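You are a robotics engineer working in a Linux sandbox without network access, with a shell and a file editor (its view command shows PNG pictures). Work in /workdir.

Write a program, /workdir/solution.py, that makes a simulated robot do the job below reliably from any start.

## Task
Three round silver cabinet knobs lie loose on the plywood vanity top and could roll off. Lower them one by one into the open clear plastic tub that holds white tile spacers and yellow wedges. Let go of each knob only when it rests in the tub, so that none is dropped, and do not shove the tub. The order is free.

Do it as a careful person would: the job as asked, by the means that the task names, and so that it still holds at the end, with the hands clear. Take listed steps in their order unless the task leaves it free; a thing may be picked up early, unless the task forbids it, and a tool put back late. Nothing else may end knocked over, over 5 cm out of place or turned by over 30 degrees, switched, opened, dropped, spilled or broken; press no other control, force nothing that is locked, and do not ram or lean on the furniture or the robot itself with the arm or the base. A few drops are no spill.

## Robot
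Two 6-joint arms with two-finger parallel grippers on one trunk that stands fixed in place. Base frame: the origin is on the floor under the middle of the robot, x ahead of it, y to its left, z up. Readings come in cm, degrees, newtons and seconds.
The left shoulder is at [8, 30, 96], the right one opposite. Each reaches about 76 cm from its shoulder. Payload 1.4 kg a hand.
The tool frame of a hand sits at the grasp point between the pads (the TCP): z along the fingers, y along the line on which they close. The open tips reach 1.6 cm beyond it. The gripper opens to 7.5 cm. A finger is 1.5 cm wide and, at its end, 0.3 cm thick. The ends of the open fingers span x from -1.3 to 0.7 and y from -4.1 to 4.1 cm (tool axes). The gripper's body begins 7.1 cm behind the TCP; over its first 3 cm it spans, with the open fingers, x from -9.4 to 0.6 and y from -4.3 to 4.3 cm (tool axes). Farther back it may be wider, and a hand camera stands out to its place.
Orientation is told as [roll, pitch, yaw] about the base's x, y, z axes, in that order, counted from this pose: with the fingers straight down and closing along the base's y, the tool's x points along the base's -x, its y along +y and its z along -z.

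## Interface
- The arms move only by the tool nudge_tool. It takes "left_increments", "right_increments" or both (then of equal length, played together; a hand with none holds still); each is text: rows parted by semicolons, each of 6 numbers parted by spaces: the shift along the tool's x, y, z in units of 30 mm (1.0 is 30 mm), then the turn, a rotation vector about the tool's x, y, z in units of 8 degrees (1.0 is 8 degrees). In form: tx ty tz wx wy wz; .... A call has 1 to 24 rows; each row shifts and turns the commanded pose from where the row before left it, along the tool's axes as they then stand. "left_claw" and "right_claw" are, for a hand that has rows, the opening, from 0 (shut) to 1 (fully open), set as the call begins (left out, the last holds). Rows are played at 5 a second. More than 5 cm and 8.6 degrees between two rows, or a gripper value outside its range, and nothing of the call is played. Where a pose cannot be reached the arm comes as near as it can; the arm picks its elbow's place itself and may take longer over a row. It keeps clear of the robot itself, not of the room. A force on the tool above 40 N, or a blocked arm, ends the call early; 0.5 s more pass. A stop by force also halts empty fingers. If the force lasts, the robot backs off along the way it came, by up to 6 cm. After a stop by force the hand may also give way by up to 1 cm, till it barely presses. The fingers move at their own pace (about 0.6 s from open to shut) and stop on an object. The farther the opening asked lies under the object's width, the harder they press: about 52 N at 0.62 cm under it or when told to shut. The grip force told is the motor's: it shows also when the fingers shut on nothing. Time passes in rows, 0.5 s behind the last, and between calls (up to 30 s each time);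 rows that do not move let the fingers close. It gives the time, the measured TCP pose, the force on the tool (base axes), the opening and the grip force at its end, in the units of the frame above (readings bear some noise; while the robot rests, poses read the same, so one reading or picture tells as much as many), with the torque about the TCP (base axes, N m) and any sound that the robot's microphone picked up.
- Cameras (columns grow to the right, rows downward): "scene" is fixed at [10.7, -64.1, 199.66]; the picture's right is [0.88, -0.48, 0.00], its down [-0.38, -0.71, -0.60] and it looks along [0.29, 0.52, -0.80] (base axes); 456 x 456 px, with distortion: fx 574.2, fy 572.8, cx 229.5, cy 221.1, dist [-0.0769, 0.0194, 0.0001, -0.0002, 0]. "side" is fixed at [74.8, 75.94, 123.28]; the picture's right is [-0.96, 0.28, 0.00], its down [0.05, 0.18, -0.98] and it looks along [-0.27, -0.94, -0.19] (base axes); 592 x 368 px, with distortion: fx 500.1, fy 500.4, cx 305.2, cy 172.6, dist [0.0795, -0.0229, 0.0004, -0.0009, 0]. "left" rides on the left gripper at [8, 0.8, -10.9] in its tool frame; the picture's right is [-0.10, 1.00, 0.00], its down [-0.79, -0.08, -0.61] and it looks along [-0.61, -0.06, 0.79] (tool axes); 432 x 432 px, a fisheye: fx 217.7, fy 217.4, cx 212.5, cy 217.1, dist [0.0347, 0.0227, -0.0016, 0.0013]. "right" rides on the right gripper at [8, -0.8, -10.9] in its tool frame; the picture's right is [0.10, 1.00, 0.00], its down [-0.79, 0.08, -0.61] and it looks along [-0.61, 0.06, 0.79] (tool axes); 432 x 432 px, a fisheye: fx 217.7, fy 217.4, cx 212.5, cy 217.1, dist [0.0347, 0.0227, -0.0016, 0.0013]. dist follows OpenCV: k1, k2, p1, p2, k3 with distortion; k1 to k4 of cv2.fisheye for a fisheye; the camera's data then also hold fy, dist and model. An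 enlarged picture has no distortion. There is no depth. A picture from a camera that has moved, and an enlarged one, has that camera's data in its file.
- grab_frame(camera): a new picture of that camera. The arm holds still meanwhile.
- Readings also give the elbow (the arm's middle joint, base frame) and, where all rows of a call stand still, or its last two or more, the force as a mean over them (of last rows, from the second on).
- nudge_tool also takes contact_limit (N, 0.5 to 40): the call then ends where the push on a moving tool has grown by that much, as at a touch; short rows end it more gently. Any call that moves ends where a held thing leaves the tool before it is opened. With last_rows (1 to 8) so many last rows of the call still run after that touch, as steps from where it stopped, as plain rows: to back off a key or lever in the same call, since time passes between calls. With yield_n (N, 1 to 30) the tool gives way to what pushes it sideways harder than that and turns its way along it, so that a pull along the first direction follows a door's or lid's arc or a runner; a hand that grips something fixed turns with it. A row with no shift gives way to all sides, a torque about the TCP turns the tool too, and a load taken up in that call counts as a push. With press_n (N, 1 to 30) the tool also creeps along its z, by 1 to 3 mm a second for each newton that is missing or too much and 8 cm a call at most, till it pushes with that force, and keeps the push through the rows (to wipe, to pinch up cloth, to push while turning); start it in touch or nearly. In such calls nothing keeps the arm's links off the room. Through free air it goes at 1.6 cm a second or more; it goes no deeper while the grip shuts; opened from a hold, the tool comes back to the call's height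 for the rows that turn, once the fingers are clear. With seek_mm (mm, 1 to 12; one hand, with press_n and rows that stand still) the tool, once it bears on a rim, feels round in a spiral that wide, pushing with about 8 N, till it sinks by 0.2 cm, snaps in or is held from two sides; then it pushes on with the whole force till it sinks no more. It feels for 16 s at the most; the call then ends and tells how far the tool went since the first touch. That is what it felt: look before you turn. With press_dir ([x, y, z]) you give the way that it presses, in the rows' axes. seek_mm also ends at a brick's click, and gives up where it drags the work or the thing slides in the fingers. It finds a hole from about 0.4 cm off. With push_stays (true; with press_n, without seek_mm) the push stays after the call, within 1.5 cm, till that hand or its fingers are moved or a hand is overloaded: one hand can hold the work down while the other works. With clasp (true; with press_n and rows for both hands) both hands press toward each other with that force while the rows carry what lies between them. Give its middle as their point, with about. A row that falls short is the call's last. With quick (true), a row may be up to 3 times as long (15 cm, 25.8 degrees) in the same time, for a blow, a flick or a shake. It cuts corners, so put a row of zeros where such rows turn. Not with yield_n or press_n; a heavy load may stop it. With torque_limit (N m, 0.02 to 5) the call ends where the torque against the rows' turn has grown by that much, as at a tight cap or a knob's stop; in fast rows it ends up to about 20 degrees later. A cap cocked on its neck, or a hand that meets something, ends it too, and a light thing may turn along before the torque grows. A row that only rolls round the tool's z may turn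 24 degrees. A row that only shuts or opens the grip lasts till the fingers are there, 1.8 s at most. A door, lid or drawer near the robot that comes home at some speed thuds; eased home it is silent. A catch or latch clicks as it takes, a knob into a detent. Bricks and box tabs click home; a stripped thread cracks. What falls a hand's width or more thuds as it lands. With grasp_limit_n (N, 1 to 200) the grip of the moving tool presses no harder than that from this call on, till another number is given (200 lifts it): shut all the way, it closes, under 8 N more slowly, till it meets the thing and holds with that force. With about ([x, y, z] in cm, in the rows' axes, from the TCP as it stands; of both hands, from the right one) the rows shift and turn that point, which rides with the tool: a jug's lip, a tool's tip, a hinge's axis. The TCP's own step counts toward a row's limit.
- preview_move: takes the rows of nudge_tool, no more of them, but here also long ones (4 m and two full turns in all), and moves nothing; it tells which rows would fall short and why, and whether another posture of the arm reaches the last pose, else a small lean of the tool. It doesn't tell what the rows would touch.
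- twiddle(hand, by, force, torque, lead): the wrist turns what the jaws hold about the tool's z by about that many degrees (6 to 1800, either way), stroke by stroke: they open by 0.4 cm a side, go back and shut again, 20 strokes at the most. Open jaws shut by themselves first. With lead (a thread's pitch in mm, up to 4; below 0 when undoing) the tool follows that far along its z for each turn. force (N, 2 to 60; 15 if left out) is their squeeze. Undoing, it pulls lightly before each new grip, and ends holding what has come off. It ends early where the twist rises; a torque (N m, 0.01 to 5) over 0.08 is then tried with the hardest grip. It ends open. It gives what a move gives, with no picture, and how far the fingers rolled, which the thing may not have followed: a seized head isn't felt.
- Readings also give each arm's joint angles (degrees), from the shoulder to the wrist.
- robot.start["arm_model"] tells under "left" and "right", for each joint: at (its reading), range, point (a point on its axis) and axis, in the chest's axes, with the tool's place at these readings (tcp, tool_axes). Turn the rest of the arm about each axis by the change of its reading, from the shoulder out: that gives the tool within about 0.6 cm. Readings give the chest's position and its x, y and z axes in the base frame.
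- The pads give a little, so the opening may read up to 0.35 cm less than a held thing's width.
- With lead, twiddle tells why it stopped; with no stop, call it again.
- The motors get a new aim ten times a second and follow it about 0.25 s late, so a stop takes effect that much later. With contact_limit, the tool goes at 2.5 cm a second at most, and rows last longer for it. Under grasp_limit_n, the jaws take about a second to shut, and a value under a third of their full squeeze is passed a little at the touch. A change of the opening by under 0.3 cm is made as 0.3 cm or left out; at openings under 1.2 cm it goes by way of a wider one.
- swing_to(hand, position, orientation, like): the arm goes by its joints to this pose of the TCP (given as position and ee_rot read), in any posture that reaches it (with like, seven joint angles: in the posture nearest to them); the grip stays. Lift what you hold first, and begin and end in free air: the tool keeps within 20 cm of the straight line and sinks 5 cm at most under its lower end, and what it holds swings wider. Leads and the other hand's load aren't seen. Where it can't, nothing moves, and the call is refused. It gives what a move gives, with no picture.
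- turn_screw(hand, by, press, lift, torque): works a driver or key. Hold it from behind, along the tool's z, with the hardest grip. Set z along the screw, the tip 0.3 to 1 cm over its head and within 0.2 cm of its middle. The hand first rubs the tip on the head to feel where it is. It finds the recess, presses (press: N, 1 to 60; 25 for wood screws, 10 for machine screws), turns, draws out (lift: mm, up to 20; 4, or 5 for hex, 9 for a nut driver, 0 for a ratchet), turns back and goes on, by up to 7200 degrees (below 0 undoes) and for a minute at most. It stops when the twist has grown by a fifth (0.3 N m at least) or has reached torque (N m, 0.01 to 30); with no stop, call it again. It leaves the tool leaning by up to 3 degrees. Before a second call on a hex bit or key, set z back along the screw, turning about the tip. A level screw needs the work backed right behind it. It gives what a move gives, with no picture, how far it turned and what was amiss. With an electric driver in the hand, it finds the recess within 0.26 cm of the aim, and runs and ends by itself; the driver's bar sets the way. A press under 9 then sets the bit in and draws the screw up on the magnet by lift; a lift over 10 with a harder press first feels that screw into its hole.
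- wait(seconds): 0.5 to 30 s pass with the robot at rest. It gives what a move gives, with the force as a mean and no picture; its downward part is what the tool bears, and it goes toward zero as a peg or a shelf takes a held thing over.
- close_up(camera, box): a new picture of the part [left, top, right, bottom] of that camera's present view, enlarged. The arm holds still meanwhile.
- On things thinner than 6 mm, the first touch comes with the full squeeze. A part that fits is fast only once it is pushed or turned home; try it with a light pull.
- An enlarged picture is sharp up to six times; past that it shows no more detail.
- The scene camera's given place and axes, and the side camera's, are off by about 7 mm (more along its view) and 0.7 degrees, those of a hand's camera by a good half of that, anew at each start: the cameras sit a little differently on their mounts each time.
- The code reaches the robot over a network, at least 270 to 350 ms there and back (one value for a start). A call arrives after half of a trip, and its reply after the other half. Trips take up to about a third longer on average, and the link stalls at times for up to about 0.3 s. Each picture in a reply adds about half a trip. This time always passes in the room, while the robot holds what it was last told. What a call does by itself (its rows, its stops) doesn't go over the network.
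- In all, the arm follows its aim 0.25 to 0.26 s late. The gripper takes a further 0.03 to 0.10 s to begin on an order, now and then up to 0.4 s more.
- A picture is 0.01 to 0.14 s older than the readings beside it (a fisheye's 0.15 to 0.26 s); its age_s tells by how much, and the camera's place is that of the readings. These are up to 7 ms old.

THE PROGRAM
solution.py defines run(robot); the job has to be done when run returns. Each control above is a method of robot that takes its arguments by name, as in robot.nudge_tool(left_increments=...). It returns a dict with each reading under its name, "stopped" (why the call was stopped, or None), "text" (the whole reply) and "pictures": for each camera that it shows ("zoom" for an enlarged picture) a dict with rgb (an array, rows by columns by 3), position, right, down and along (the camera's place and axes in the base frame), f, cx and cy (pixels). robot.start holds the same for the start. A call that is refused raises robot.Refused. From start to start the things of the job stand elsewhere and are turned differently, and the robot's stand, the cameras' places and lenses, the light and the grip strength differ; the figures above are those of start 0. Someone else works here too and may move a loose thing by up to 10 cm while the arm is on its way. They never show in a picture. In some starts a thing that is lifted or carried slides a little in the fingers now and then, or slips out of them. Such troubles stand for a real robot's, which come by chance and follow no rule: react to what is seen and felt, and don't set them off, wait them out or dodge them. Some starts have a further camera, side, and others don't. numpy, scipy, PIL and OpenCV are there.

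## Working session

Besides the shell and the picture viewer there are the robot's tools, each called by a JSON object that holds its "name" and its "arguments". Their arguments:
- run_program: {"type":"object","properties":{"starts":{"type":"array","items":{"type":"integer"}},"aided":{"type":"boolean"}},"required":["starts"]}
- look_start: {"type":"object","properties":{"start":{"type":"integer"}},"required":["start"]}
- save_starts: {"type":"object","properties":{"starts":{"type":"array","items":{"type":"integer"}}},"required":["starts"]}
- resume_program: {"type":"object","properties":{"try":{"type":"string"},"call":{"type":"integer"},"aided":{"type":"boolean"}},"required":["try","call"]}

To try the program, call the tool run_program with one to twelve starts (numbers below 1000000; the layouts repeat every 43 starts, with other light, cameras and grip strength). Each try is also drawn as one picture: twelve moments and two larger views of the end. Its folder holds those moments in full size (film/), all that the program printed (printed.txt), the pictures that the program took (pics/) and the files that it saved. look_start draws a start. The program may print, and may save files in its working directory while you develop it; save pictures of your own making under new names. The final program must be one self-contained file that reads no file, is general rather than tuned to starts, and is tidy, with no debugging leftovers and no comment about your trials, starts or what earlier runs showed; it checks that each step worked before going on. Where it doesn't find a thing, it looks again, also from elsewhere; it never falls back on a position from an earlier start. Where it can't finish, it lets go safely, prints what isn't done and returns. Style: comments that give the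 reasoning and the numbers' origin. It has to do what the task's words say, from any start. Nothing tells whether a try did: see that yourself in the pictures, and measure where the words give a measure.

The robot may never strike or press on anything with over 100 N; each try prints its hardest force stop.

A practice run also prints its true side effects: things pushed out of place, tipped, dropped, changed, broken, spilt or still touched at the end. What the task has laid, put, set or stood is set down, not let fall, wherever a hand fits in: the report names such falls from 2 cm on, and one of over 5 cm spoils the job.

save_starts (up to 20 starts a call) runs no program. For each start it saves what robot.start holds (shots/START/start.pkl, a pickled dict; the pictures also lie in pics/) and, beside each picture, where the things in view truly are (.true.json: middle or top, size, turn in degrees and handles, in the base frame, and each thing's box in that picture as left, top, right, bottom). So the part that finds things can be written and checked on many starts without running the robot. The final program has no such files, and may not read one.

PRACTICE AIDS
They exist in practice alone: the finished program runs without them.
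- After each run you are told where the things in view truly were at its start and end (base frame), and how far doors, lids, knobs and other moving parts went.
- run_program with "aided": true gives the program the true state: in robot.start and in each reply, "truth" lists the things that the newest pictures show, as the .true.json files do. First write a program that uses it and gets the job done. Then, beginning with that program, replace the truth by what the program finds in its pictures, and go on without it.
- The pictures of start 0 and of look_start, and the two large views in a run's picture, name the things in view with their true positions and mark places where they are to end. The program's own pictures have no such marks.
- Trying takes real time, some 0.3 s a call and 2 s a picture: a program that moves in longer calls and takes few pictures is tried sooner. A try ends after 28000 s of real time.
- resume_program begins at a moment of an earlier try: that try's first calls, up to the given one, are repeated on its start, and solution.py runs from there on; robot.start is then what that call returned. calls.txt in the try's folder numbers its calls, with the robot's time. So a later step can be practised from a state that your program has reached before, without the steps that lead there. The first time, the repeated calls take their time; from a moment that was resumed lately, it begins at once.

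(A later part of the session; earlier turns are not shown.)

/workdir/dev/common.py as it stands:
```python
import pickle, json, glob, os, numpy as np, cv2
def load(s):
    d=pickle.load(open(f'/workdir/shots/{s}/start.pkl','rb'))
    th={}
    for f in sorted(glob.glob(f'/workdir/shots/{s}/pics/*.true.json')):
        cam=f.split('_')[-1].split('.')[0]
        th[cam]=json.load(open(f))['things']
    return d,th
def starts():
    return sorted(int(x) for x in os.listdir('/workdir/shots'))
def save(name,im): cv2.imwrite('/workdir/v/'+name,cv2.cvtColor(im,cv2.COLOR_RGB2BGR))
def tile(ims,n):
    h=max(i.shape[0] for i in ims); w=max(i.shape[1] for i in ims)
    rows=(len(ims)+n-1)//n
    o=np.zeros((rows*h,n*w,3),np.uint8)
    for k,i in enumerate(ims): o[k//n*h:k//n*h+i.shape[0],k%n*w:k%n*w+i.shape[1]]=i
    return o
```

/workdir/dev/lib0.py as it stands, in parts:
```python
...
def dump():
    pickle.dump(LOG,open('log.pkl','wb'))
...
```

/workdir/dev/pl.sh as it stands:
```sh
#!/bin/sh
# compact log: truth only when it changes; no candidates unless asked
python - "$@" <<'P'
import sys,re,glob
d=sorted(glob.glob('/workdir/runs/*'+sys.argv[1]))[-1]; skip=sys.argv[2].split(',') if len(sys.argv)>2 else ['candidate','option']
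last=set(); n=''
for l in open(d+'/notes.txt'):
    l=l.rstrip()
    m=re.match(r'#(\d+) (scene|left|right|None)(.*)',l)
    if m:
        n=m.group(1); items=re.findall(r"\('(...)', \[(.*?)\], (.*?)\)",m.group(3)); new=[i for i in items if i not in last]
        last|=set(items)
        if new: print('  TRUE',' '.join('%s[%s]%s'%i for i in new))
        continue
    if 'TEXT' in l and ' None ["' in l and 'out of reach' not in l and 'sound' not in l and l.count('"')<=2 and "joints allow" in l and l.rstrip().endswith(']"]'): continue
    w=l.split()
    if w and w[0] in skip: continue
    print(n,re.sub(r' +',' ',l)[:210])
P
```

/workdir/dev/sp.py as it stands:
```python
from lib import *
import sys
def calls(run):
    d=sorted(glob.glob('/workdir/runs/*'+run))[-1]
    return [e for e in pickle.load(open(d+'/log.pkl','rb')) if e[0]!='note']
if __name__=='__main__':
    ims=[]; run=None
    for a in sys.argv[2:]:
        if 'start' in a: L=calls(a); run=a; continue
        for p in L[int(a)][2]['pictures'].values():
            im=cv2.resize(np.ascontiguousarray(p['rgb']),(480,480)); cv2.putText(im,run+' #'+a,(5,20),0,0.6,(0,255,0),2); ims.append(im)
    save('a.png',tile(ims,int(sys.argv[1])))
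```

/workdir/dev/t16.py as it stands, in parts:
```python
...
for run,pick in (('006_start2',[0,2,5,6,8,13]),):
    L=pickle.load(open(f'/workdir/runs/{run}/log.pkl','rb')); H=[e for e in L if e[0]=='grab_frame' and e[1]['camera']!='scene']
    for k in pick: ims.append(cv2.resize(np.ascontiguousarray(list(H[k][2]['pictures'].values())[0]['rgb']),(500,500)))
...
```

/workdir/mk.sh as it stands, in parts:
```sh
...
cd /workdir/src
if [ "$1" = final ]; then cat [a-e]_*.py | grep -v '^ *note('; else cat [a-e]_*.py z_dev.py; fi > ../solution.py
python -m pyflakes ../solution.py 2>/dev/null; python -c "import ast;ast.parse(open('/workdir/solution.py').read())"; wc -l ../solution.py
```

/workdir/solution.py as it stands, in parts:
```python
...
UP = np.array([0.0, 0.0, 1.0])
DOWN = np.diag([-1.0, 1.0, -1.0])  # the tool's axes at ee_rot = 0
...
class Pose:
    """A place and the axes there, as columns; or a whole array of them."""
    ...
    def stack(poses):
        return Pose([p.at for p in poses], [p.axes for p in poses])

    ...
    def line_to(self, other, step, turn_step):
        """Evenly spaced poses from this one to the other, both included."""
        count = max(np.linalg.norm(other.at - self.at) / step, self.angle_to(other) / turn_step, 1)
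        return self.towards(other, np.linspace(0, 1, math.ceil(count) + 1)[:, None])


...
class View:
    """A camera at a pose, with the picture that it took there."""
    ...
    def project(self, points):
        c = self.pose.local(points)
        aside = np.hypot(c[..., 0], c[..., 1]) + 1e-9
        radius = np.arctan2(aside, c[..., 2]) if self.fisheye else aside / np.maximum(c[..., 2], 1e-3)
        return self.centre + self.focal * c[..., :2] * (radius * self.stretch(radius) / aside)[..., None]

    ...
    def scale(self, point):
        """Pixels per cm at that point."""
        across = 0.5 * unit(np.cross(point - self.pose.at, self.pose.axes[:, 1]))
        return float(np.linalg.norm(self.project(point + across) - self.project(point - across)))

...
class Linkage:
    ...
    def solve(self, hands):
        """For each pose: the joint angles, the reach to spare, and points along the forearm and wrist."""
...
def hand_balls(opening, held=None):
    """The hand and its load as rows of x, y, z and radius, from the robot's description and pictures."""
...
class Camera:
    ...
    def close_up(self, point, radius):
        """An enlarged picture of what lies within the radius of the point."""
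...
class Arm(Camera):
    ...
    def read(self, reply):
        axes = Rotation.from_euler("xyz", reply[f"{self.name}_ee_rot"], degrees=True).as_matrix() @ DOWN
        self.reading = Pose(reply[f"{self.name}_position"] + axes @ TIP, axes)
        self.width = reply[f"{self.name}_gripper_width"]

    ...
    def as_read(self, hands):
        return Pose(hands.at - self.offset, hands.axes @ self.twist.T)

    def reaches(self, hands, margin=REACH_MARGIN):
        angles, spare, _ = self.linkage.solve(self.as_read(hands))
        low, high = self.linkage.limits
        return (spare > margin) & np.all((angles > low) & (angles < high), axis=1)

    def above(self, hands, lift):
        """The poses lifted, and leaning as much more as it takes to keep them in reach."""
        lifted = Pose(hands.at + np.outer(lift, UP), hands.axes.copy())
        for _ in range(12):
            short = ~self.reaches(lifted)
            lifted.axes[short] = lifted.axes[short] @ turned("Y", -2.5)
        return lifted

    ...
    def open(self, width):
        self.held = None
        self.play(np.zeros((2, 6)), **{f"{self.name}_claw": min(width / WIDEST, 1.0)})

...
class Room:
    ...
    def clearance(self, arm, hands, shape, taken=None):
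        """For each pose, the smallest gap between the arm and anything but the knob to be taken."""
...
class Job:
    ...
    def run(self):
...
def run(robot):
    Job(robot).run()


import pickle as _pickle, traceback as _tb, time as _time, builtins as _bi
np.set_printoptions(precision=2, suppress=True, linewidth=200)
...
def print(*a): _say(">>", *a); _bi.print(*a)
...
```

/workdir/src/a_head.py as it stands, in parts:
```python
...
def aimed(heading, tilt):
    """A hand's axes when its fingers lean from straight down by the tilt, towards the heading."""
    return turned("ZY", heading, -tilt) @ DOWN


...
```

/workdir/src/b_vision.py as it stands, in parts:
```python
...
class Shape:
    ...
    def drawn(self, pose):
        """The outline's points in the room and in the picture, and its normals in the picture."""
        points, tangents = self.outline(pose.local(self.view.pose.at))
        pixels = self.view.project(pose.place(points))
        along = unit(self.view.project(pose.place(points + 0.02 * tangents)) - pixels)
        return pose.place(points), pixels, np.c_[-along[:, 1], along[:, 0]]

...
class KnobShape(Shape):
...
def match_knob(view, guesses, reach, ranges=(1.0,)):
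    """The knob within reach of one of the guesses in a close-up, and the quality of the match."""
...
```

View /workdir/v/a.png

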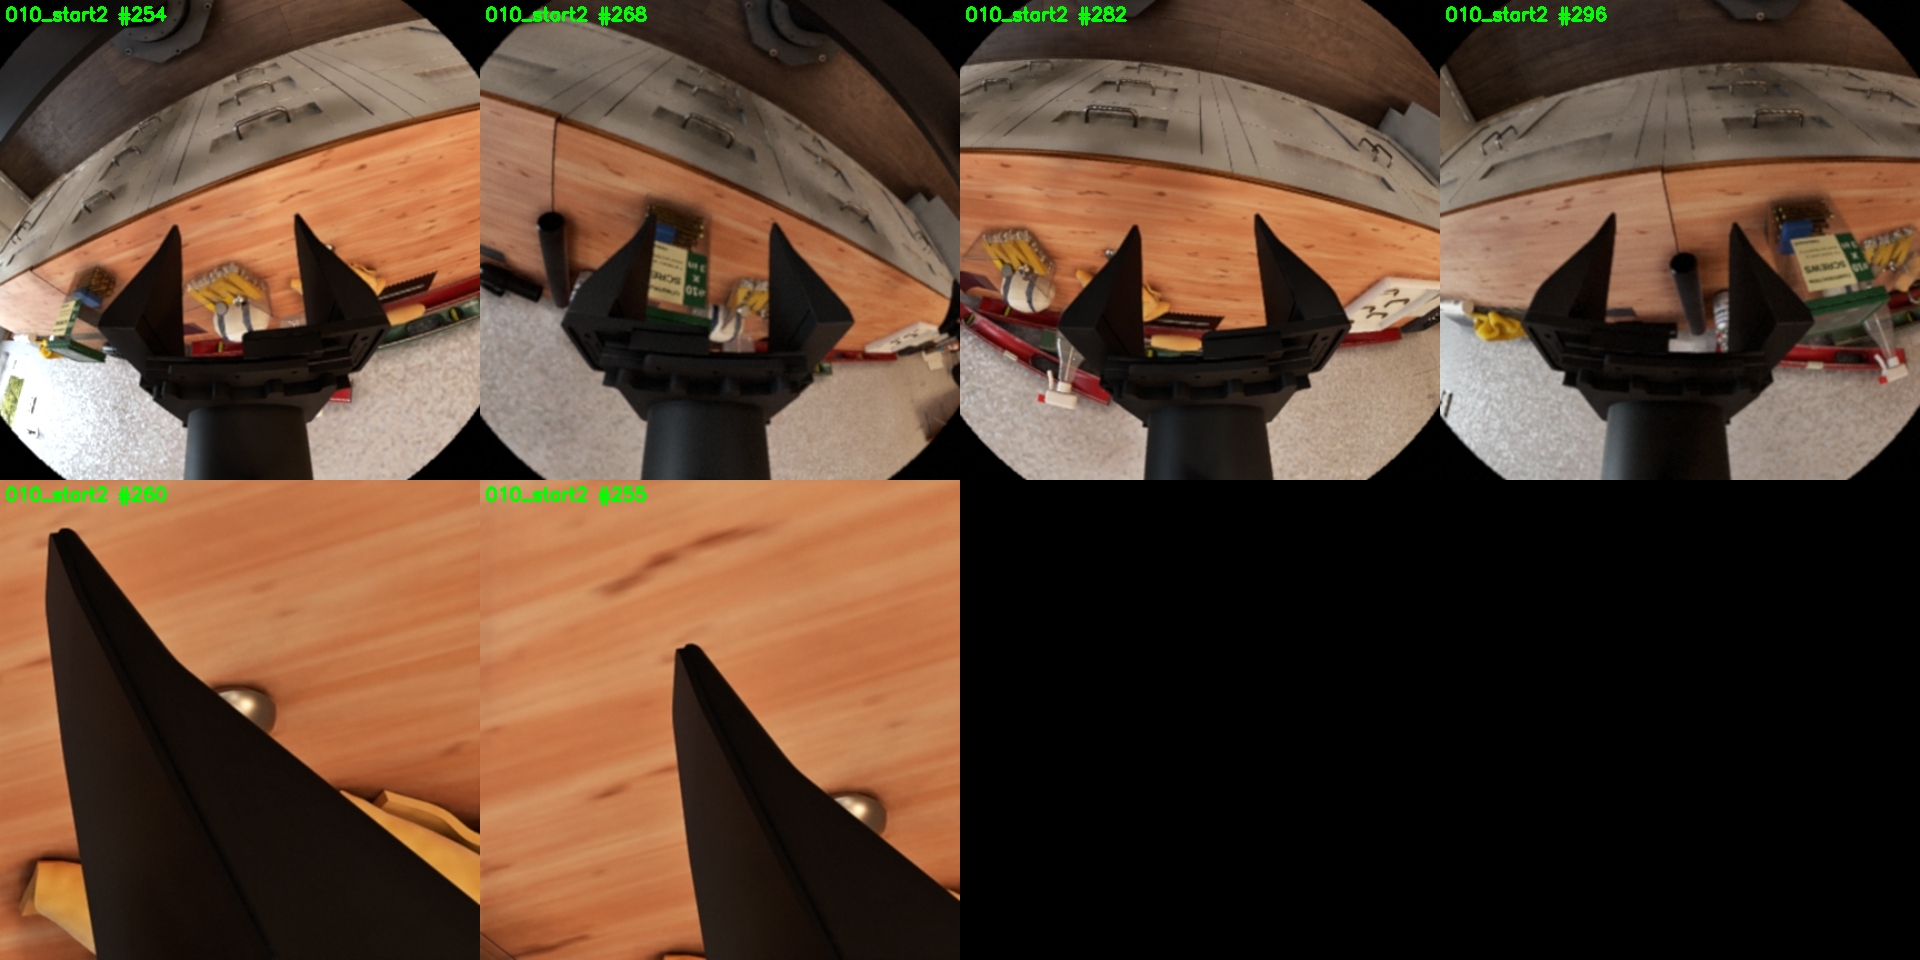

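```bash
cd /workdir; ls runs/010_start2 | head; cat > dev/replay.py <<'E'
"""replay(run, upto, sol=None): run a solution against the logged replies; returns (module, job, frames) when call upto+1 is asked or hook fires"""
import pickle, glob, types, sys, os, numpy as np
np.set_printoptions(precision=2, suppress=True, linewidth=200)
class Stop(BaseException): pass
def load(path):
    src=open(path).read()
    src=src[:src.index('import pickle as _pickle')] if 'import pickle as _pickle' in src else src
    m=types.ModuleType('sol'); m.note=lambda *a:None; exec(compile(src,path,'exec'),m.__dict__); return m
def rundir(run): return sorted(glob.glob('/workdir/runs/*'+run))[-1]
def calls(run): return [e for e in pickle.load(open(rundir(run)+'/log.pkl','rb')) if e[0]!='note']
class Mock:
    class Refused(Exception): pass
    def __init__(s,L,upto): s.L,s.n,s.upto,s.start=L,0,upto,L[0][2]
    def __getattr__(s,name):
        def call(**kw):
            if s.n>=s.upto or s.n+1>=len(s.L): raise Stop
            s.n+=1; assert s.L[s.n][0]==name,(s.n,name,s.L[s.n][0]); return s.L[s.n][2]
        return call
def replay(run,upto,sol=None,patch=None):
    m=load(sol or rundir(run)+'/solution.py'); r=Mock(calls(run),upto); job=m.Job(r)
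    job.withdraw_=job.withdraw
    if patch: patch(m,job,r)
    try: job.run()
    except Stop: pass
    return m,job,r
E
cp solution.py /tmp/s010.py; for s in 1 2 4; do [ -f runs/010_start$s/solution.py ] || cp solution.py runs/010_start$s/; done
cat > /tmp/t.py <<'E'
import sys; sys.path.insert(0,'/workdir/dev')
from replay import *
G={}
def patch(m,job,r):
    f=m.plan_route
    def g(arm,room,goal):
        try: return f(arm,room,goal)
        except m.Setback:
            G['a']=(arm,room,goal); r.upto=0; raise Stop
    m.plan_route=g
m,job,r=replay('010_start2',130,patch=patch)
arm,room,goal=G['a']; shape=m.hand_balls(arm.width,arm.held)
ends=m.Pose.stack([arm.hand,goal]); print(room.clearance(arm,ends,shape), arm.reaches(ends), arm.linkage.solve(arm.as_read(ends))[:2], arm.linkage.limits)
up=arm.above(ends[[0,0,0,0]],np.array([3,6,9,12.])); print(room.clearance(arm,up,shape),arm.reaches(up))
leg=up[2].line_to(goal,1,4); print(room.clearance(arm,leg,shape),arm.reaches(leg,-0.2)); print(arm.linkage.solve(arm.as_read(leg))[:2])
E
python /tmp/t.py; dev/pl.sh 010_start4 candidate,sight,lower,held,learnt,via,ways,task | cut -c1-150
```

```text
calls.txt
film
film.png
log.pkl
notes.txt
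pics
printed.txt
solution.py
Setback: the tub is not seen where it was.
[0.76 4.08] [ True False] (array([[ 35.11,  25.27,  92.29,  25.62, 118.5 ,  36.52],
       [ 29.07,  61.13,  13.77,  57.28, 107.45,  18.94]]), array([11.64, -0.93])) [[-144.  -84.    6.  -84.    6. -114.]
 [ 169.  114.  171.   84.  174.  114.]]
[2.44 2.48 3.8  6.12] [ True  True  True  True]
[3.8  3.24 2.76 2.38 2.14 2.06 2.08 2.17 2.42 2.8  3.29 3.85 4.47 4.71 4.38 4.08] [ True  True  True  True  True  True  True  True  True  True  True  True  True  True False False]
(array([[ 35.11,  23.89,  73.69,  45.61, 118.5 ,  36.52],
       [ 34.63,  25.45,  71.67,  45.16, 117.83,  35.15],
       [ 34.17,  27.07,  69.53,  44.8 , 117.15,  33.82],
       [ 33.72,  28.75,  67.26,  44.55, 116.46,  32.51],
       [ 33.28,  30.49,  64.84,  44.4 , 115.76,  31.24],
       [ 32.85,  32.31,  62.25,  44.37, 115.04,  30.  ],
       [ 32.43,  34.22,  59.46,  44.48, 114.32,  28.78],
       [ 32.02,  36.24,  56.43,  44.74, 113.58,  27.59],
       [ 31.62,  38.4 ,  53.11,  45.18, 112.84,  26.43],
       [ 31.23,  40.72,  49.43,  45.83, 112.09,  25.29],
       [ 30.85,  43.28,  45.25,  46.77, 111.34,  24.17],
       [ 30.48,  46.19,  40.35,  48.1 , 110.57,  23.08],
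       [ 30.12,  49.69,  34.21,  50.1 , 109.8 ,  22.02],
       [ 29.76,  54.7 ,  24.95,  53.72, 109.02,  20.97],
       [ 29.41,  60.65,  13.77,  58.34, 108.24,  19.94],
       [ 29.07,  61.13,  13.77,  57.28, 107.45,  18.94]]), array([ 6.89,  6.45,  5.99,  5.52,  5.04,  4.55,  4.05,  3.53,  3.01,  2.48,  1.93,  1.38,  0.82,  0.25, -0.34, -0.93]))
  TRUE cab[51.5, 26.7, 90.8]0 cle[54.1, -3.4, 93.5]-60.0 cab[39.5, -9.0, 90.8]0 cab[47.0, 15.2, 90.8]0
1  mount left True [ 0.18 -0.48 -0.17]
4  mount right True [ 0.13 -0.12 -0.22]
8  box <[ 43.75 -20.75 89.6 ] yaw95 ax[0. 0.]> 0.69
9  tub scene <[54.52 -3.62 89.6 ] yaw-60 ax[ 0. -0.]> 0.59
12  pick left <[51.54 26.74 89.6 ] h-4 t30.0> 2.50
16  pick left <[51.5 26.79 89.6 ] h-4 t30.0> 2.50
30  rim [-0.4 -0.07 0.03] [-0.12 0.08 0.23] [-0.14 0.03 -1.12]
36  rim [-0.4 -0.07 0.03] [-0.13 0.07 0.22] [ 0.24 -0.14 -1.75]
41  rim [-0.4 -0.06 0.03] [-0.13 0.07 0.22] [ 0.55 -0.43 -2.33]
42  rim [-0.41 -0.06 0.04] [-0.14 0.07 0.23] [ 0.55 -0.43 -2.33]
43  rim [-0.41 -0.06 0.04] [-0.14 0.07 0.23] [ 0.55 -0.43 -2.33]
43 >> Setback: the fingers did not get round the knob.
49  box <[ 43.75 -20.75 89.6 ] yaw95 ax[0. 0.]> 0.69
50  tub scene <[54.52 -3.62 89.6 ] yaw-60 ax[ 0. -0.]> 0.59
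53  pick left <[39.86 -9.23 89.6 ] h-64 t40.0> 2.27
  TRUE cab[40.9, -2.2, 90.9]0
57 >> Setback: the knob is not where it was.
61  box <[ 43.75 -20.75 89.6 ] yaw95 ax[0. 0.]> 0.69
62  tub scene <[54.52 -3.62 89.6 ] yaw-60 ax[ 0. -0.]> 0.59
65  pick right <[47.23 15.05 89.6 ] h48 t37.5> 2.39
71  pick right <[47.22 15.06 89.6 ] h48 t37.5> 2.39
82  rim [-0.28 0.05 -0.14] [ 0.02 -0.05 0.11] [-0.18 -0.27 -0.75]
82  shut 3.06
  TRUE cab[46.7, 14.8, 91.7]1
85  drop [ 0. -1.5 2.95] <[53.06 -4.48 92.69] h29 t25.0> <[ 53.06 -4.48 100.85] h29 t35.0> 2.07
  TRUE cab[52.9, -4.2, 102.9]3
90  tub sight <[54.39 -3.54 88.97] yaw-57 ax[1.6 1. ]> 0.55 <[54.52 -3.62 89.6 ] yaw-60 ax[ 0. -0.]> <[ 52.98 -4.45 101.42] h28 t34.8>
90  drop [ 0. -1.5 2.95] <[53.09 -4.53 92.68] h29 t25.0> <[ 53.09 -4.53 100.83] h29 t35.0> 1.91
  TRUE cab[53.4, -4.0, 99.0]8
93  tub sight <[54.41 -3.55 89.64] yaw-57 ax[ 0.9 -0. ]> 0.61 <[54.52 -3.62 89.6 ] yaw-57 ax[ 0. -0.]> <[53.1 -4.55 98.13] h28 t31.2>
  TRUE cab[53.6, -4.0, 96.7]12
95  tub sight <[54.35 -3.67 89.63] yaw-57 ax[-0.4 -0.6]> 0.55 <[54.52 -3.62 89.6 ] yaw-57 ax[ 0. -0.]> <[53.21 -4.58 95.86] h28 t28.5>
  TRUE cab[53.4, -4.0, 94.8]14
  TRUE cab[53.3, -4.0, 93.9]14
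  TRUE cab[53.3, -4.0, 94.5]14
  TRUE cab[53.3, -4.0, 94.1]14
  TRUE cab[53.4, -4.0, 93.9]13
  TRUE cab[53.4, -4.0, 93.8]13
  TRUE cab[53.3, -4.0, 93.7]2
110  stowed <[53.21 -4.5 92.91] yaw-20 ax[10.1 6.1]> <[53.52 -4.32 92.76] yaw0 ax[-0.1 0.8]> 0.60
111  look 0
121  box <[ 43.75 -20.75 89.6 ] yaw95 ax[0. 0.]> 0.68
122  tub scene <[54.55 -3.62 89.6 ] yaw-60 ax[ 0. -0.]> 0.54
124  pick right <[41.13 -2.42 89.6 ] h1 t37.5> 2.20
129  pick right <[41.04 -2.39 89.6 ] h1 t35.0> 2.21
137  rim [-0.33 0.1 -0.12] [-0.05 -0.1 0.11] [-0.07 0.05 -0.74]
137  shut 3.08
  TRUE cab[40.7, -2.5, 91.8]1
140  drop [-0.75 3. 2.95] <[56.55 -1.41 92.62] h39 t43.0> <[ 56.55 -1.41 100.65] h39 t43.0> 1.53
  TRUE cab[56.1, -1.1, 101.7]6
144  tub sight <[54.91 -3.88 89.6 ] yaw-57 ax[-1.4 0.2]> 0.74 <[54.52 -3.62 89.6 ] yaw-57 ax[ 0. -0.]> <[ 56.37 -1.46 100.8 ] h38 t43.0>
144  drop [-0.75 3. 2.95] <[56.56 -1.4 92.62] h39 t43.0> <[ 56.56 -1.4 100.65] h39 t43.0> 1.51
  TRUE cab[56.5, -1.3, 97.8]5
147  tub sight <[54.51 -3.61 89.74] yaw-57 ax[-0.2 -0.1]> 0.54 <[54.52 -3.62 89.6 ] yaw-57 ax[ 0. -0.]> <[56.57 -1.45 97.02] h39 t41.1>
  TRUE cab[56.6, -1.3, 96.6]5
149  tub sight <[54.49 -3.6 89.55] yaw-57 ax[-0.3 -0.2]> 0.51 <[54.52 -3.62 89.6 ] yaw-57 ax[ 0. -0.]> <[56.67 -1.39 95.65] h39 t41.1>
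  TRUE cab[56.3, -1.4, 94.6]6
  TRUE cab[56.4, -1.4, 94.6]6
  TRUE cab[56.4, -1.4, 94.4]6
  TRUE cab[56.4, -1.4, 94.2]6
  TRUE cab[56.5, -1.4, 94.0]6
  TRUE cab[56.5, -1.4, 93.8]6
  TRUE cab[56.6, -1.3, 93.8]7 cab[53.3, -4.0, 93.7]1
  TRUE cab[56.7, -1.3, 93.8]7
  TRUE cab[56.7, -1.3, 93.8]8
  TRUE cab[56.6, -1.2, 93.7]3
172  stowed <[56.88 -1.14 92.71] yaw38 ax[-6. -5.1]> <[56.75 -1.25 92.53] yaw-0 ax[-0.4 -2.2]> 0.47
173  look 0
179  box <[ 43.75 -20.75 89.6 ] yaw95 ax[0. 0.]> 0.69
180  tub scene <[54.53 -3.74 89.6 ] yaw-60 ax[ 0. -0.]> 0.36
181  pick left <[51.54 26.74 89.6 ] h-4 t30.0> 2.50
185  pick left <[51.52 26.73 89.6 ] h-4 t30.0> 2.50
197  rim [-0.42 0.03 0.05] [-0.16 -0.02 0.23] [-0.03 0.06 -0.52]
203  rim [-0.43 0.03 0.06] [-0.18 -0.02 0.24] [ 0.44 -0.01 -1.24]
209  rim [-0.42 0.04 0.04] [-0.16 -0.03 0.23] [ 0.95 -0.05 -2.01]
211  rim [-0.39 0.04 0.04] [-0.13 -0.03 0.24] [ 1.03 -0.02 -2.18]
212  rim [-0.41 0.04 0.04] [-0.15 -0.03 0.24] [ 1.03 -0.02 -2.18]
212 >> Setback: the fingers did not get round the knob.
217  box <[ 43.75 -20.75 89.6 ] yaw95 ax[0. 0.]> 0.68
218  tub scene <[54.52 -3.72 89.6 ] yaw-60 ax[ 0. -0.]> 0.37
219  pick left <[51.54 26.74 89.6 ] h-4 t30.0> 2.50
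223  pick left <[51.71 26.72 89.6 ] h-4 t30.0> 2.50
238  rim [-0.36 0.11 -0.02] [-0.08 -0.1 0.2 ] [-0. -0.05 -0.69]
242  rim [-0.38 0.11 -0. ] [-0.11 -0.1 0.21] [ 0.12 0.07 -1.05]
248  rim [-0.38 0.1 -0.02] [-0.1 -0.1 0.19] [ 0.33 0.35 -1.65]
254  rim [-0.39 0.1 -0.02] [-0.1 -0.1 0.19] [ 0.52 0.57 -2.28]
255  rim [-0.39 0.1 -0. ] [-0.11 -0.09 0.2 ] [ 0.52 0.57 -2.28]
255  shut 2.86
  TRUE cab[52.1, 27.0, 92.7]0
259  drop [3. 3. 3.23] <[58.77 -4.56 93.02] h-35 t49.0> <[ 58.77 -4.56 100.98] h-35 t51.5> 1.11
  TRUE cab[57.8, -4.4, 101.8]19
263  tub sight <[54.61 -3.23 89.62] yaw-61 ax[ 1.1 -0.9]> 0.44 <[54.52 -3.62 89.6 ] yaw-57 ax[ 0. -0.]> <[ 58.68 -4.25 101.17] h-34 t51.3>
263  drop [3. 3. 3.23] <[58.7 -4.88 93.03] h-45 t49.0> <[ 58.7 -4.88 100.98] h-45 t54.0> 1.16
  TRUE cab[58.0, -4.8, 98.1]18
268  tub sight <[54.58 -3.34 89.64] yaw-61 ax[0.8 0.2]> 0.20 <[54.52 -3.62 89.6 ] yaw-61 ax[ 0. -0.]> <[58.64 -4.84 97.68] h-45 t51.6>
  TRUE cab[58.1, -4.7, 96.7]17
270  tub sight <[54.4 -3.43 89.78] yaw-61 ax[ 1.4 -0.4]> 0.20 <[54.52 -3.62 89.6 ] yaw-61 ax[ 0. -0.]> <[58.65 -4.91 96.17] h-45 t50.6>
  TRUE cab[58.3, -4.7, 95.2]15
  TRUE cab[58.3, -4.7, 94.9]15
  TRUE cab[58.2, -4.6, 94.3]14
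  TRUE cab[58.3, -4.7, 94.3]15
  TRUE cab[58.4, -4.8, 94.0]15 cab[56.6, -1.3, 93.7]7
  TRUE cab[58.5, -4.9, 94.0]15 cab[56.7, -1.4, 93.6]7
  TRUE cab[58.5, -4.9, 93.9]16
  TRUE cab[56.7, -1.5, 93.6]7
  TRUE cab[58.5, -4.9, 93.9]17
  TRUE cab[59.2, -6.2, 93.1]40 cab[56.8, -1.3, 93.6]3
293  stowed <[59.06 -5.05 93.18] yaw-40 ax[-13.9 11.8]> <[58.16 -5.49 93.94] h-0 t70.0> 0.21
294  look 0
297  box <[ 43.75 -20.75 89.6 ] yaw95 ax[0. 0.]> 0.69
298  tub scene <[54.58 -3.6 89.6 ] yaw-60 ax[ 0. -0.]> 0.36
299 >> 3 of 3 knobs were set down in the tub.
```

```bash
cd /workdir; python dev/sp.py 4 010_start1 9 116 182 257 010_start4 9 111 173 294 010_start2 9 77 233 125; python - <<'E'
import sys; sys.path.insert(0,'/workdir/dev')
from replay import *
L=calls('010_start4')
names=set()
for e in L:
    for t in e[2].get('truth',[]): names.add(t['name'])
print(names)
E
```

```text
{'cabinet knob', 'left chest top drawer', 'screw box lid', 'clear plastic tub', 'orange rag', 'bit holder', 'screw box', 'construction screw', 'levelling wedge', 'tile spacer'}
```

View /workdir/v/a.png

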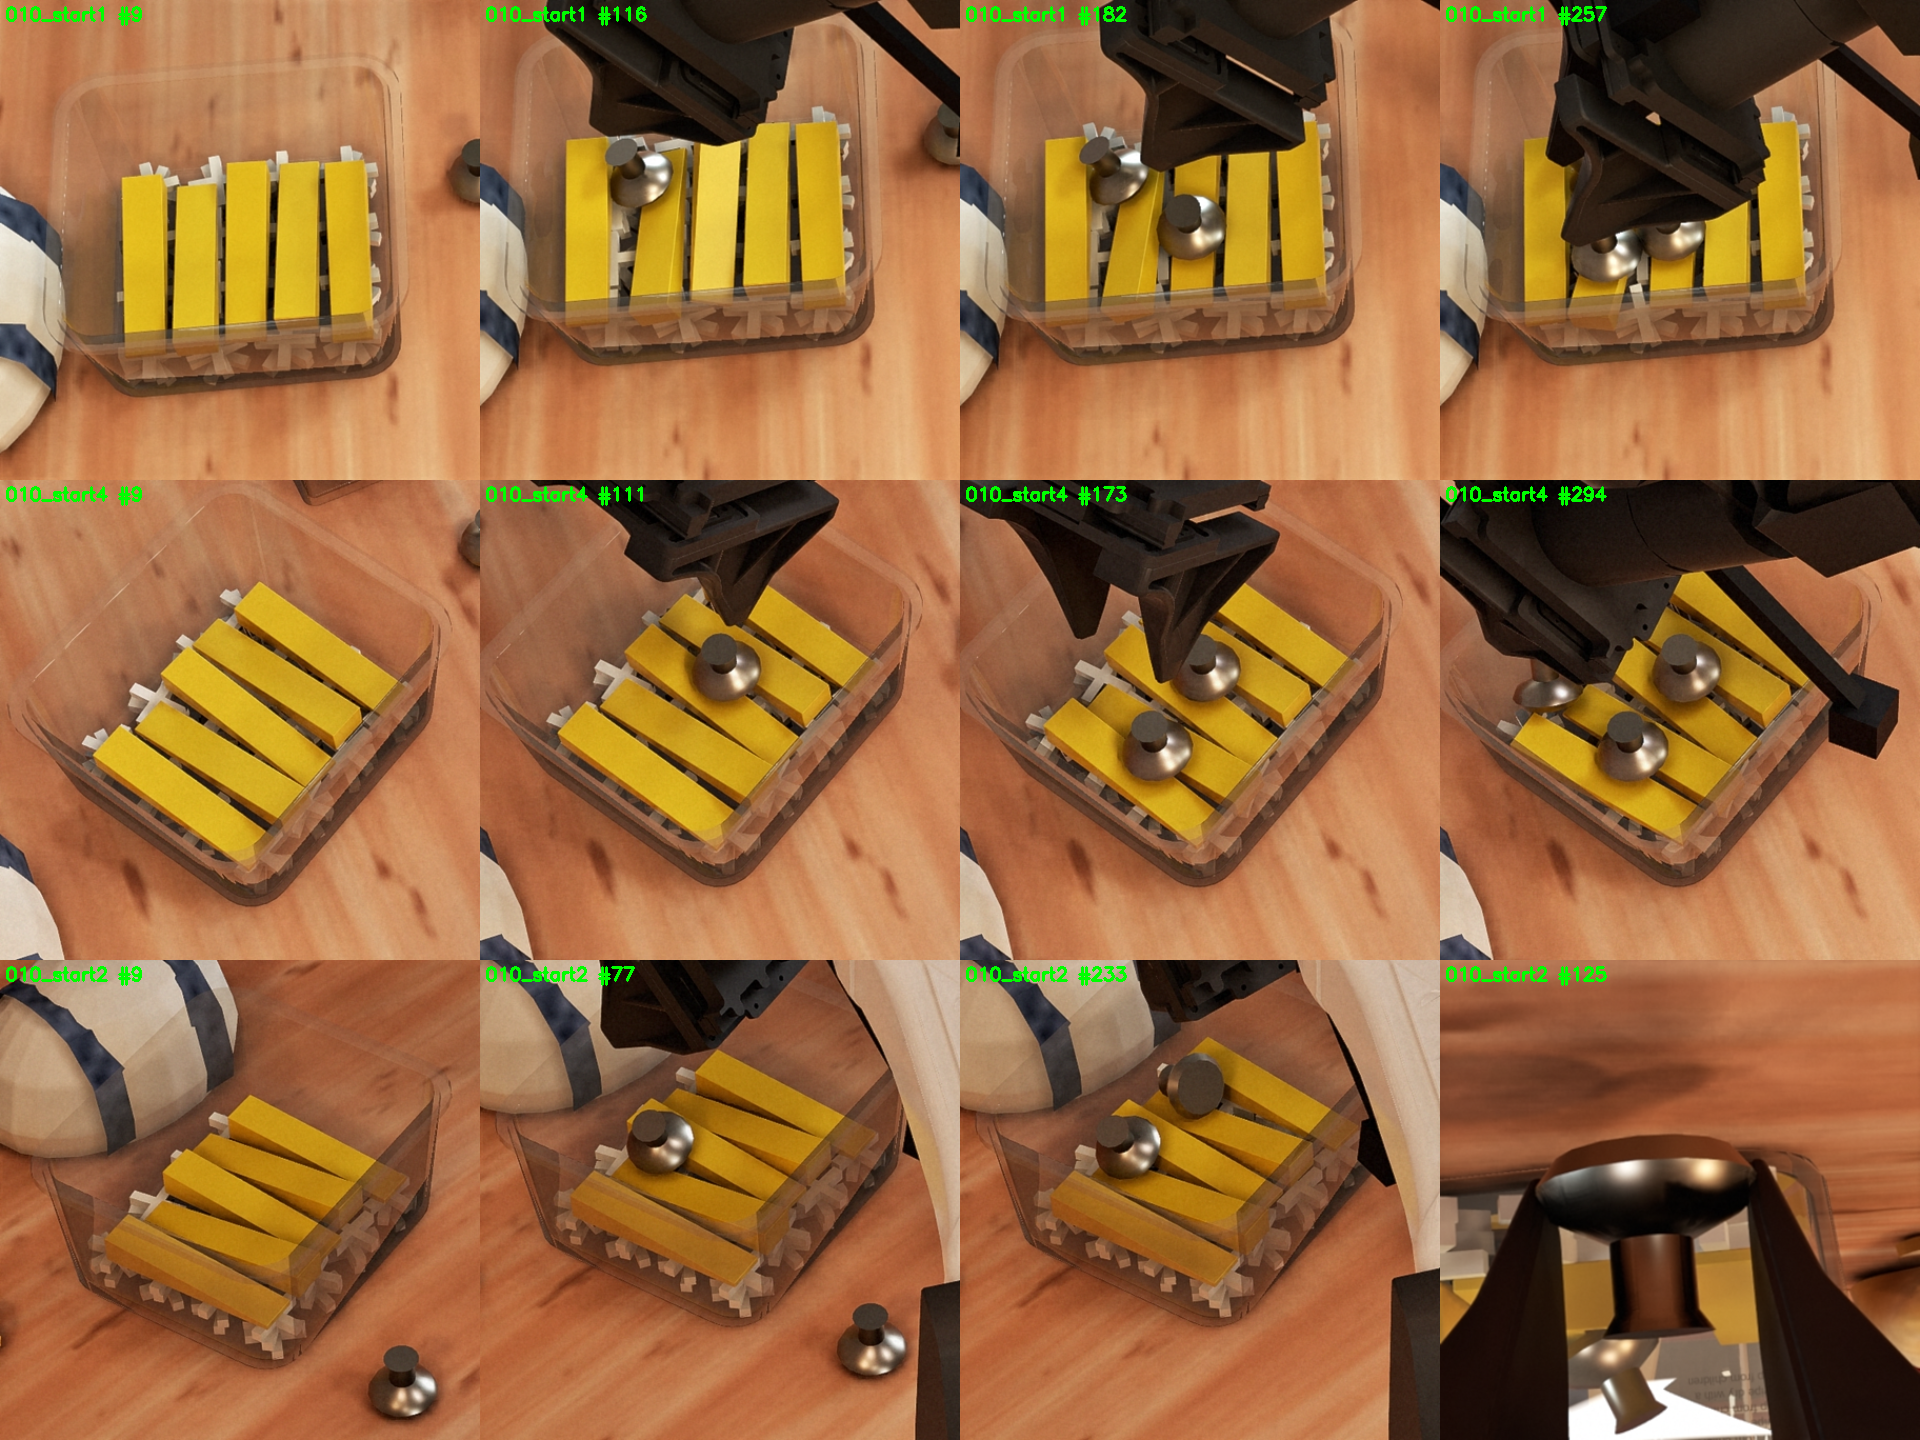

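```bash
cd /workdir; python - <<'E'
import sys; sys.path.insert(0,'/workdir/dev')
from replay import *
for s in range(20):
    st=pickle.load(open(f'/workdir/shots/{s}/start.pkl','rb'))
    p=st['pictures']
    print(s,np.round(p['scene']['position']),round(p['scene']['f']), np.round(p['side']['position']) if 'side' in p else None)
E
sed -n 70,80p runs/010_start1/calls.txt | cut -c1-150
```

```text
0 [ 11. -64. 200.] 574 [ 75.  76. 123.]
1 [ 47.  49. 178.] 563 [  78. -107.  149.]
2 [-16.  64. 187.] 574 [ 81.  74. 127.]
3 [ -4.  80. 211.] 563 [ 64. 106. 125.]
4 [ 58.  44. 178.] 509 [ 52. 106. 158.]
5 [ 42. -49. 176.] 550 [ 59. 114. 135.]
6 [ 79. -55. 163.] 574 [ 82.  69. 139.]
7 [ 85. -55. 161.] 574 [ 69. 107. 156.]
8 [ -6. -74. 192.] 574 [ 72.  97. 142.]
9 [ 12.  56. 164.] 431 [ 66.  75. 136.]
10 [ 40. 101. 169.] 574 [ -6. -72. 131.]
11 [  4.  47. 168.] 460 [ 75. 109. 128.]
12 [ 54.  61. 165.] 558 [-41. 175. 183.]
13 [ 82.  47. 171.] 565 [ 54. -28. 189.]
14 [ 15.  53. 168.] 401 [ 74. -85. 123.]
15 [ 21.  49. 172.] 462 [ 69.  72. 139.]
16 [ 29. -52. 174.] 520 [ 77. 114. 135.]
17 [  9. -55. 170.] 442 [ 71. 110. 143.]
18 [ 44.  56. 173.] 543 [ 64. 116. 127.]
19 [ 17.  42. 173.] 572 [ 86.  68. 132.]
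70 79.0 s close_up
71 80.3 s nudge_tool
72 80.6 s close_up
73 81.9 s nudge_tool
74 82.9 s nudge_tool
75 83.2 s close_up
76 86.1 s nudge_tool
77 87.5 s nudge_tool
78 89.0 s nudge_tool
79 89.3 s close_up
80 94.5 s nudge_tool
```

```bash
cd /workdir; cat src/[a-c]_*.py > solution.py; cat >> solution.py <<'E'

import pickle
def run(robot):
    out=[]
    side=View(robot.grab_frame(camera="side")["pictures"]["side"])
    def shot(z):
        p=np.array([49.2,7.1,z]); c=side.project(p); h=4.5*side.scale(p)
        out.append(robot.close_up(camera="side",box=[int(v) for v in (*(c-h),*(c+h))]))
        out.append(robot.close_up(camera="left",box=[140,130,290,280]))
    shot(91.5)
    r=robot.nudge_tool(left_increments="0 0 0 0 0 0;0 0 0 0 0 0;0 0 0 0 0 0",left_claw=0.0,grasp_limit_n=14); print(r["left_gripper_width"])
    shot(91.5)
    def up(d,n):
        axes = Rotation.from_euler("xyz", r["left_ee_rot"], degrees=True).as_matrix() @ DOWN
        v=axes.T@UP*d/3
        q=robot.nudge_tool(left_increments=";".join(["%f %f %f 0 0 0"%tuple(v)]*n)); print(q["left_gripper_width"],q["left_position"],q["stopped"],q["clock"])
    up(1,4); shot(93)
    up(1,3); shot(96)
    up(1,3); shot(99)
    pickle.dump(out,open("out.pkl","wb"))
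E
```

```text
(no output)
```

{"name": "resume_program", "arguments": {"try": "010_start2", "call": 121, "aided": true}}

```text
start 2: the program ran to its end; ended at 163 s after 15 calls; force stops 0; side effects: knob is still touched; picture: runs/011_start2/film.png
truly, at the start (base frame, cm): cabinet knob middle [58.4, 26.0, 90.8], turned 142.0 degrees; clear plastic tub middle [61.2, 5.4, 93.5], turned 14.0 degrees; cabinet knob middle [47.2, -10.0, 90.8], turned 82.0 degrees; cabinet knob middle [49.2, 7.1, 90.8], turned 167.0 degrees; construction screw middle [45.9, -19.5, 90.4], turned -88.0 degrees; construction screw middle [45.9, -19.5, 91.2], turned 92.0 degrees; construction screw middle [45.9, -19.5, 92.0], turned -88.0 degrees; construction screw middle [45.9, -19.5, 92.8], turned 91.0 degrees; construction screw middle [47.0, -20.1, 90.4], turned 92.0 degrees; construction screw middle [45.9, -19.5, 93.6], turned -88.0 degrees; construction screw middle [47.0, -20.1, 91.2], turned -88.0 degrees; construction screw middle [47.0, -20.1, 92.0], turned 92.0 degrees; construction screw middle [47.0, -20.1, 92.8], turned -88.0 degrees; construction screw middle [47.0, -20.1, 93.6], turned 91.0 degrees; construction screw middle [48.0, -19.4, 90.4], turned -89.0 degrees; construction screw middle [48.0, -19.4, 91.2], turned 92.0 degrees
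truly, at the end (base frame, cm): cabinet knob middle [58.4, 26.0, 90.8], turned 142.0 degrees; clear plastic tub middle [61.2, 5.4, 93.5], turned 13.0 degrees; cabinet knob middle [63.4, 7.2, 93.7], turned -176.0 degrees; cabinet knob middle [49.5, 7.0, 96.8], turned 167.0 degrees; tile spacer middle [55.8, 8.9, 91.2], turned 14.0 degrees; tile spacer middle [56.5, 5.9, 91.2], turned 26.0 degrees; tile spacer middle [55.9, 8.9, 90.7], turned 36.0 degrees; tile spacer middle [56.6, 5.9, 90.7], turned 36.0 degrees; tile spacer middle [55.8, 9.0, 90.2], turned 53.0 degrees; tile spacer middle [56.5, 5.9, 90.2], turned -7.0 degrees; tile spacer middle [57.3, 2.7, 91.2], turned 9.0 degrees; tile spacer middle [57.2, 2.9, 90.7], turned -20.0 degrees; levelling wedge middle [60.3, 7.6, 92.2], turned -166.0 degrees; tile spacer middle [57.3, 2.9, 90.2], turned -24.0 degrees; tile spacer middle [58.7, 9.7, 91.2], turned 16.0 degrees; tile spacer middle [58.7, 9.6, 90.7], turned 51.0 degrees
truly, parts that move: screw box lid turns from 0 (shut) to 168 (open) degrees: -0 at the start, -0 to -0 on the way, -0 at the end
2.84
2.84 [49.14, 6.72, 93.14] None 156.9
2.84 [49.2, 6.6, 95.38] None 159.2
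2.71 [49.37, 6.57, 98.24] None 162.1
```

```bash
cd /workdir/dev; python - <<'E'
from lib import *
o=pickle.load(open('/workdir/runs/011_start2/out.pkl','rb'))
ims=[cv2.resize(np.ascontiguousarray(r['pictures']['zoom']['rgb']),(400,400)) for r in o]
ims=[np.clip(255*(i/255.)**0.6,0,255).astype(np.uint8) for i in ims]
save('a.png',tile(ims[0::2]+ims[1::2],5))
for r in o[0::2]: print([(t['centre'],t.get('tilt')) for t in r['truth'] if 'knob' in t['name']])
E
```

```text
[([58.4, 26.0, 90.8], 0), ([63.4, 7.2, 93.7], 25), ([49.2, 7.1, 90.8], 0)]
[([58.4, 26.0, 90.8], 0), ([63.4, 7.2, 93.7], 25), ([49.6, 6.8, 90.9], 1)]
[([58.4, 26.0, 90.8], 0), ([63.4, 7.2, 93.7], 25), ([49.4, 7.1, 92.3], 2)]
[([58.4, 26.0, 90.8], 0), ([63.4, 7.2, 93.7], 25), ([49.5, 7.0, 94.5], 2)]
[([58.4, 26.0, 90.8], 0), ([63.4, 7.2, 93.7], 25), ([49.5, 7.0, 96.8], 11)]
```

View /workdir/v/a.png

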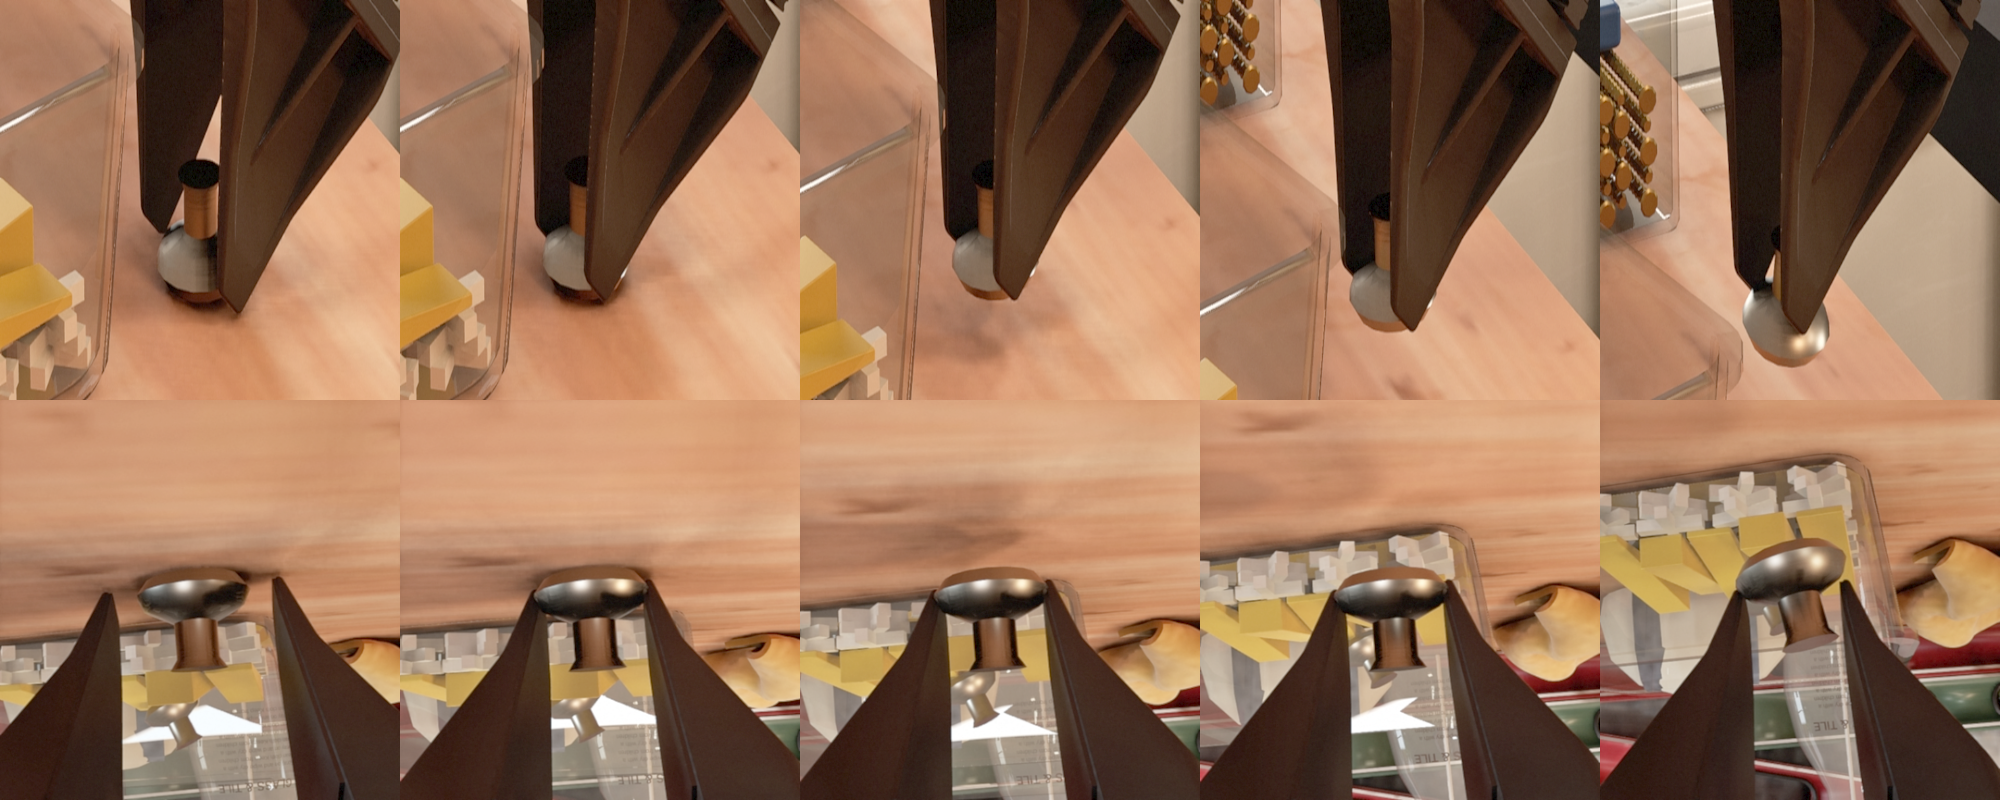

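```bash
cd /workdir/dev; cat > /tmp/t.py <<'E'
import sys; sys.path.insert(0,'/workdir/dev')
from lib import save, tile
from replay import *
import cv2
m=load('/tmp/s010.py')
o=pickle.load(open('/workdir/runs/011_start2/out.pkl','rb'))
ims=[]
for k in (0,4):
    v=m.View(o[k]['pictures']['zoom']); print(v.size)
    t=[t for t in o[k]['truth'] if 'knob' in t['name']][-1]
    g=m.Pose(np.array(t['centre'])-[0,0,1.25],np.eye(3))
    kn,q=m.match_knob(v,[g],2.0); print(kn.at,q)
    im=np.clip(255*(v.rgb/255.)**0.5,0,255).astype(np.uint8); S=2
    im=cv2.resize(im,None,fx=S,fy=S,interpolation=cv2.INTER_CUBIC)
    _,px,_=m.KnobShape(v).drawn(kn)
    for p in px: cv2.circle(im,tuple(int(x) for x in (p+.5)*S),1,(0,255,0),-1)
    w=o[k]['left_gripper_width']; print(w,o[k]['left_ee_rot'])
    ax=m.aimed(10,42.8)
    for s in (1,-1):
        for h,c in ((0,(255,0,0)),(0.2,(0,0,255)),(0.4,(255,0,255))):
            p=v.project(kn.at+s*w/2*ax[:,1]+h*m.UP); cv2.drawMarker(im,tuple(int(x) for x in (p+.5)*S),c,0,9)
    c=((v.project(kn.at+m.UP)+.5)*S).astype(int); ims.append(cv2.resize(im[max(c[1]-200,0):c[1]+160,c[0]-180:c[0]+180],(900,900)))
save('a.png',tile(ims,2))
E
python /tmp/t.py
```

```text
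[592 373]
[49.23  6.97 89.77] 0.23572018287173457Traceback (most recent call last):
  File "/tmp/t.py", line 17, in <module>
    w=o[k]['left_gripper_width']; print(w,o[k]['left_ee_rot'])
      ~~~~^^^^^^^^^^^^^^^^^^^^^^
KeyError: 'left_gripper_width'
```

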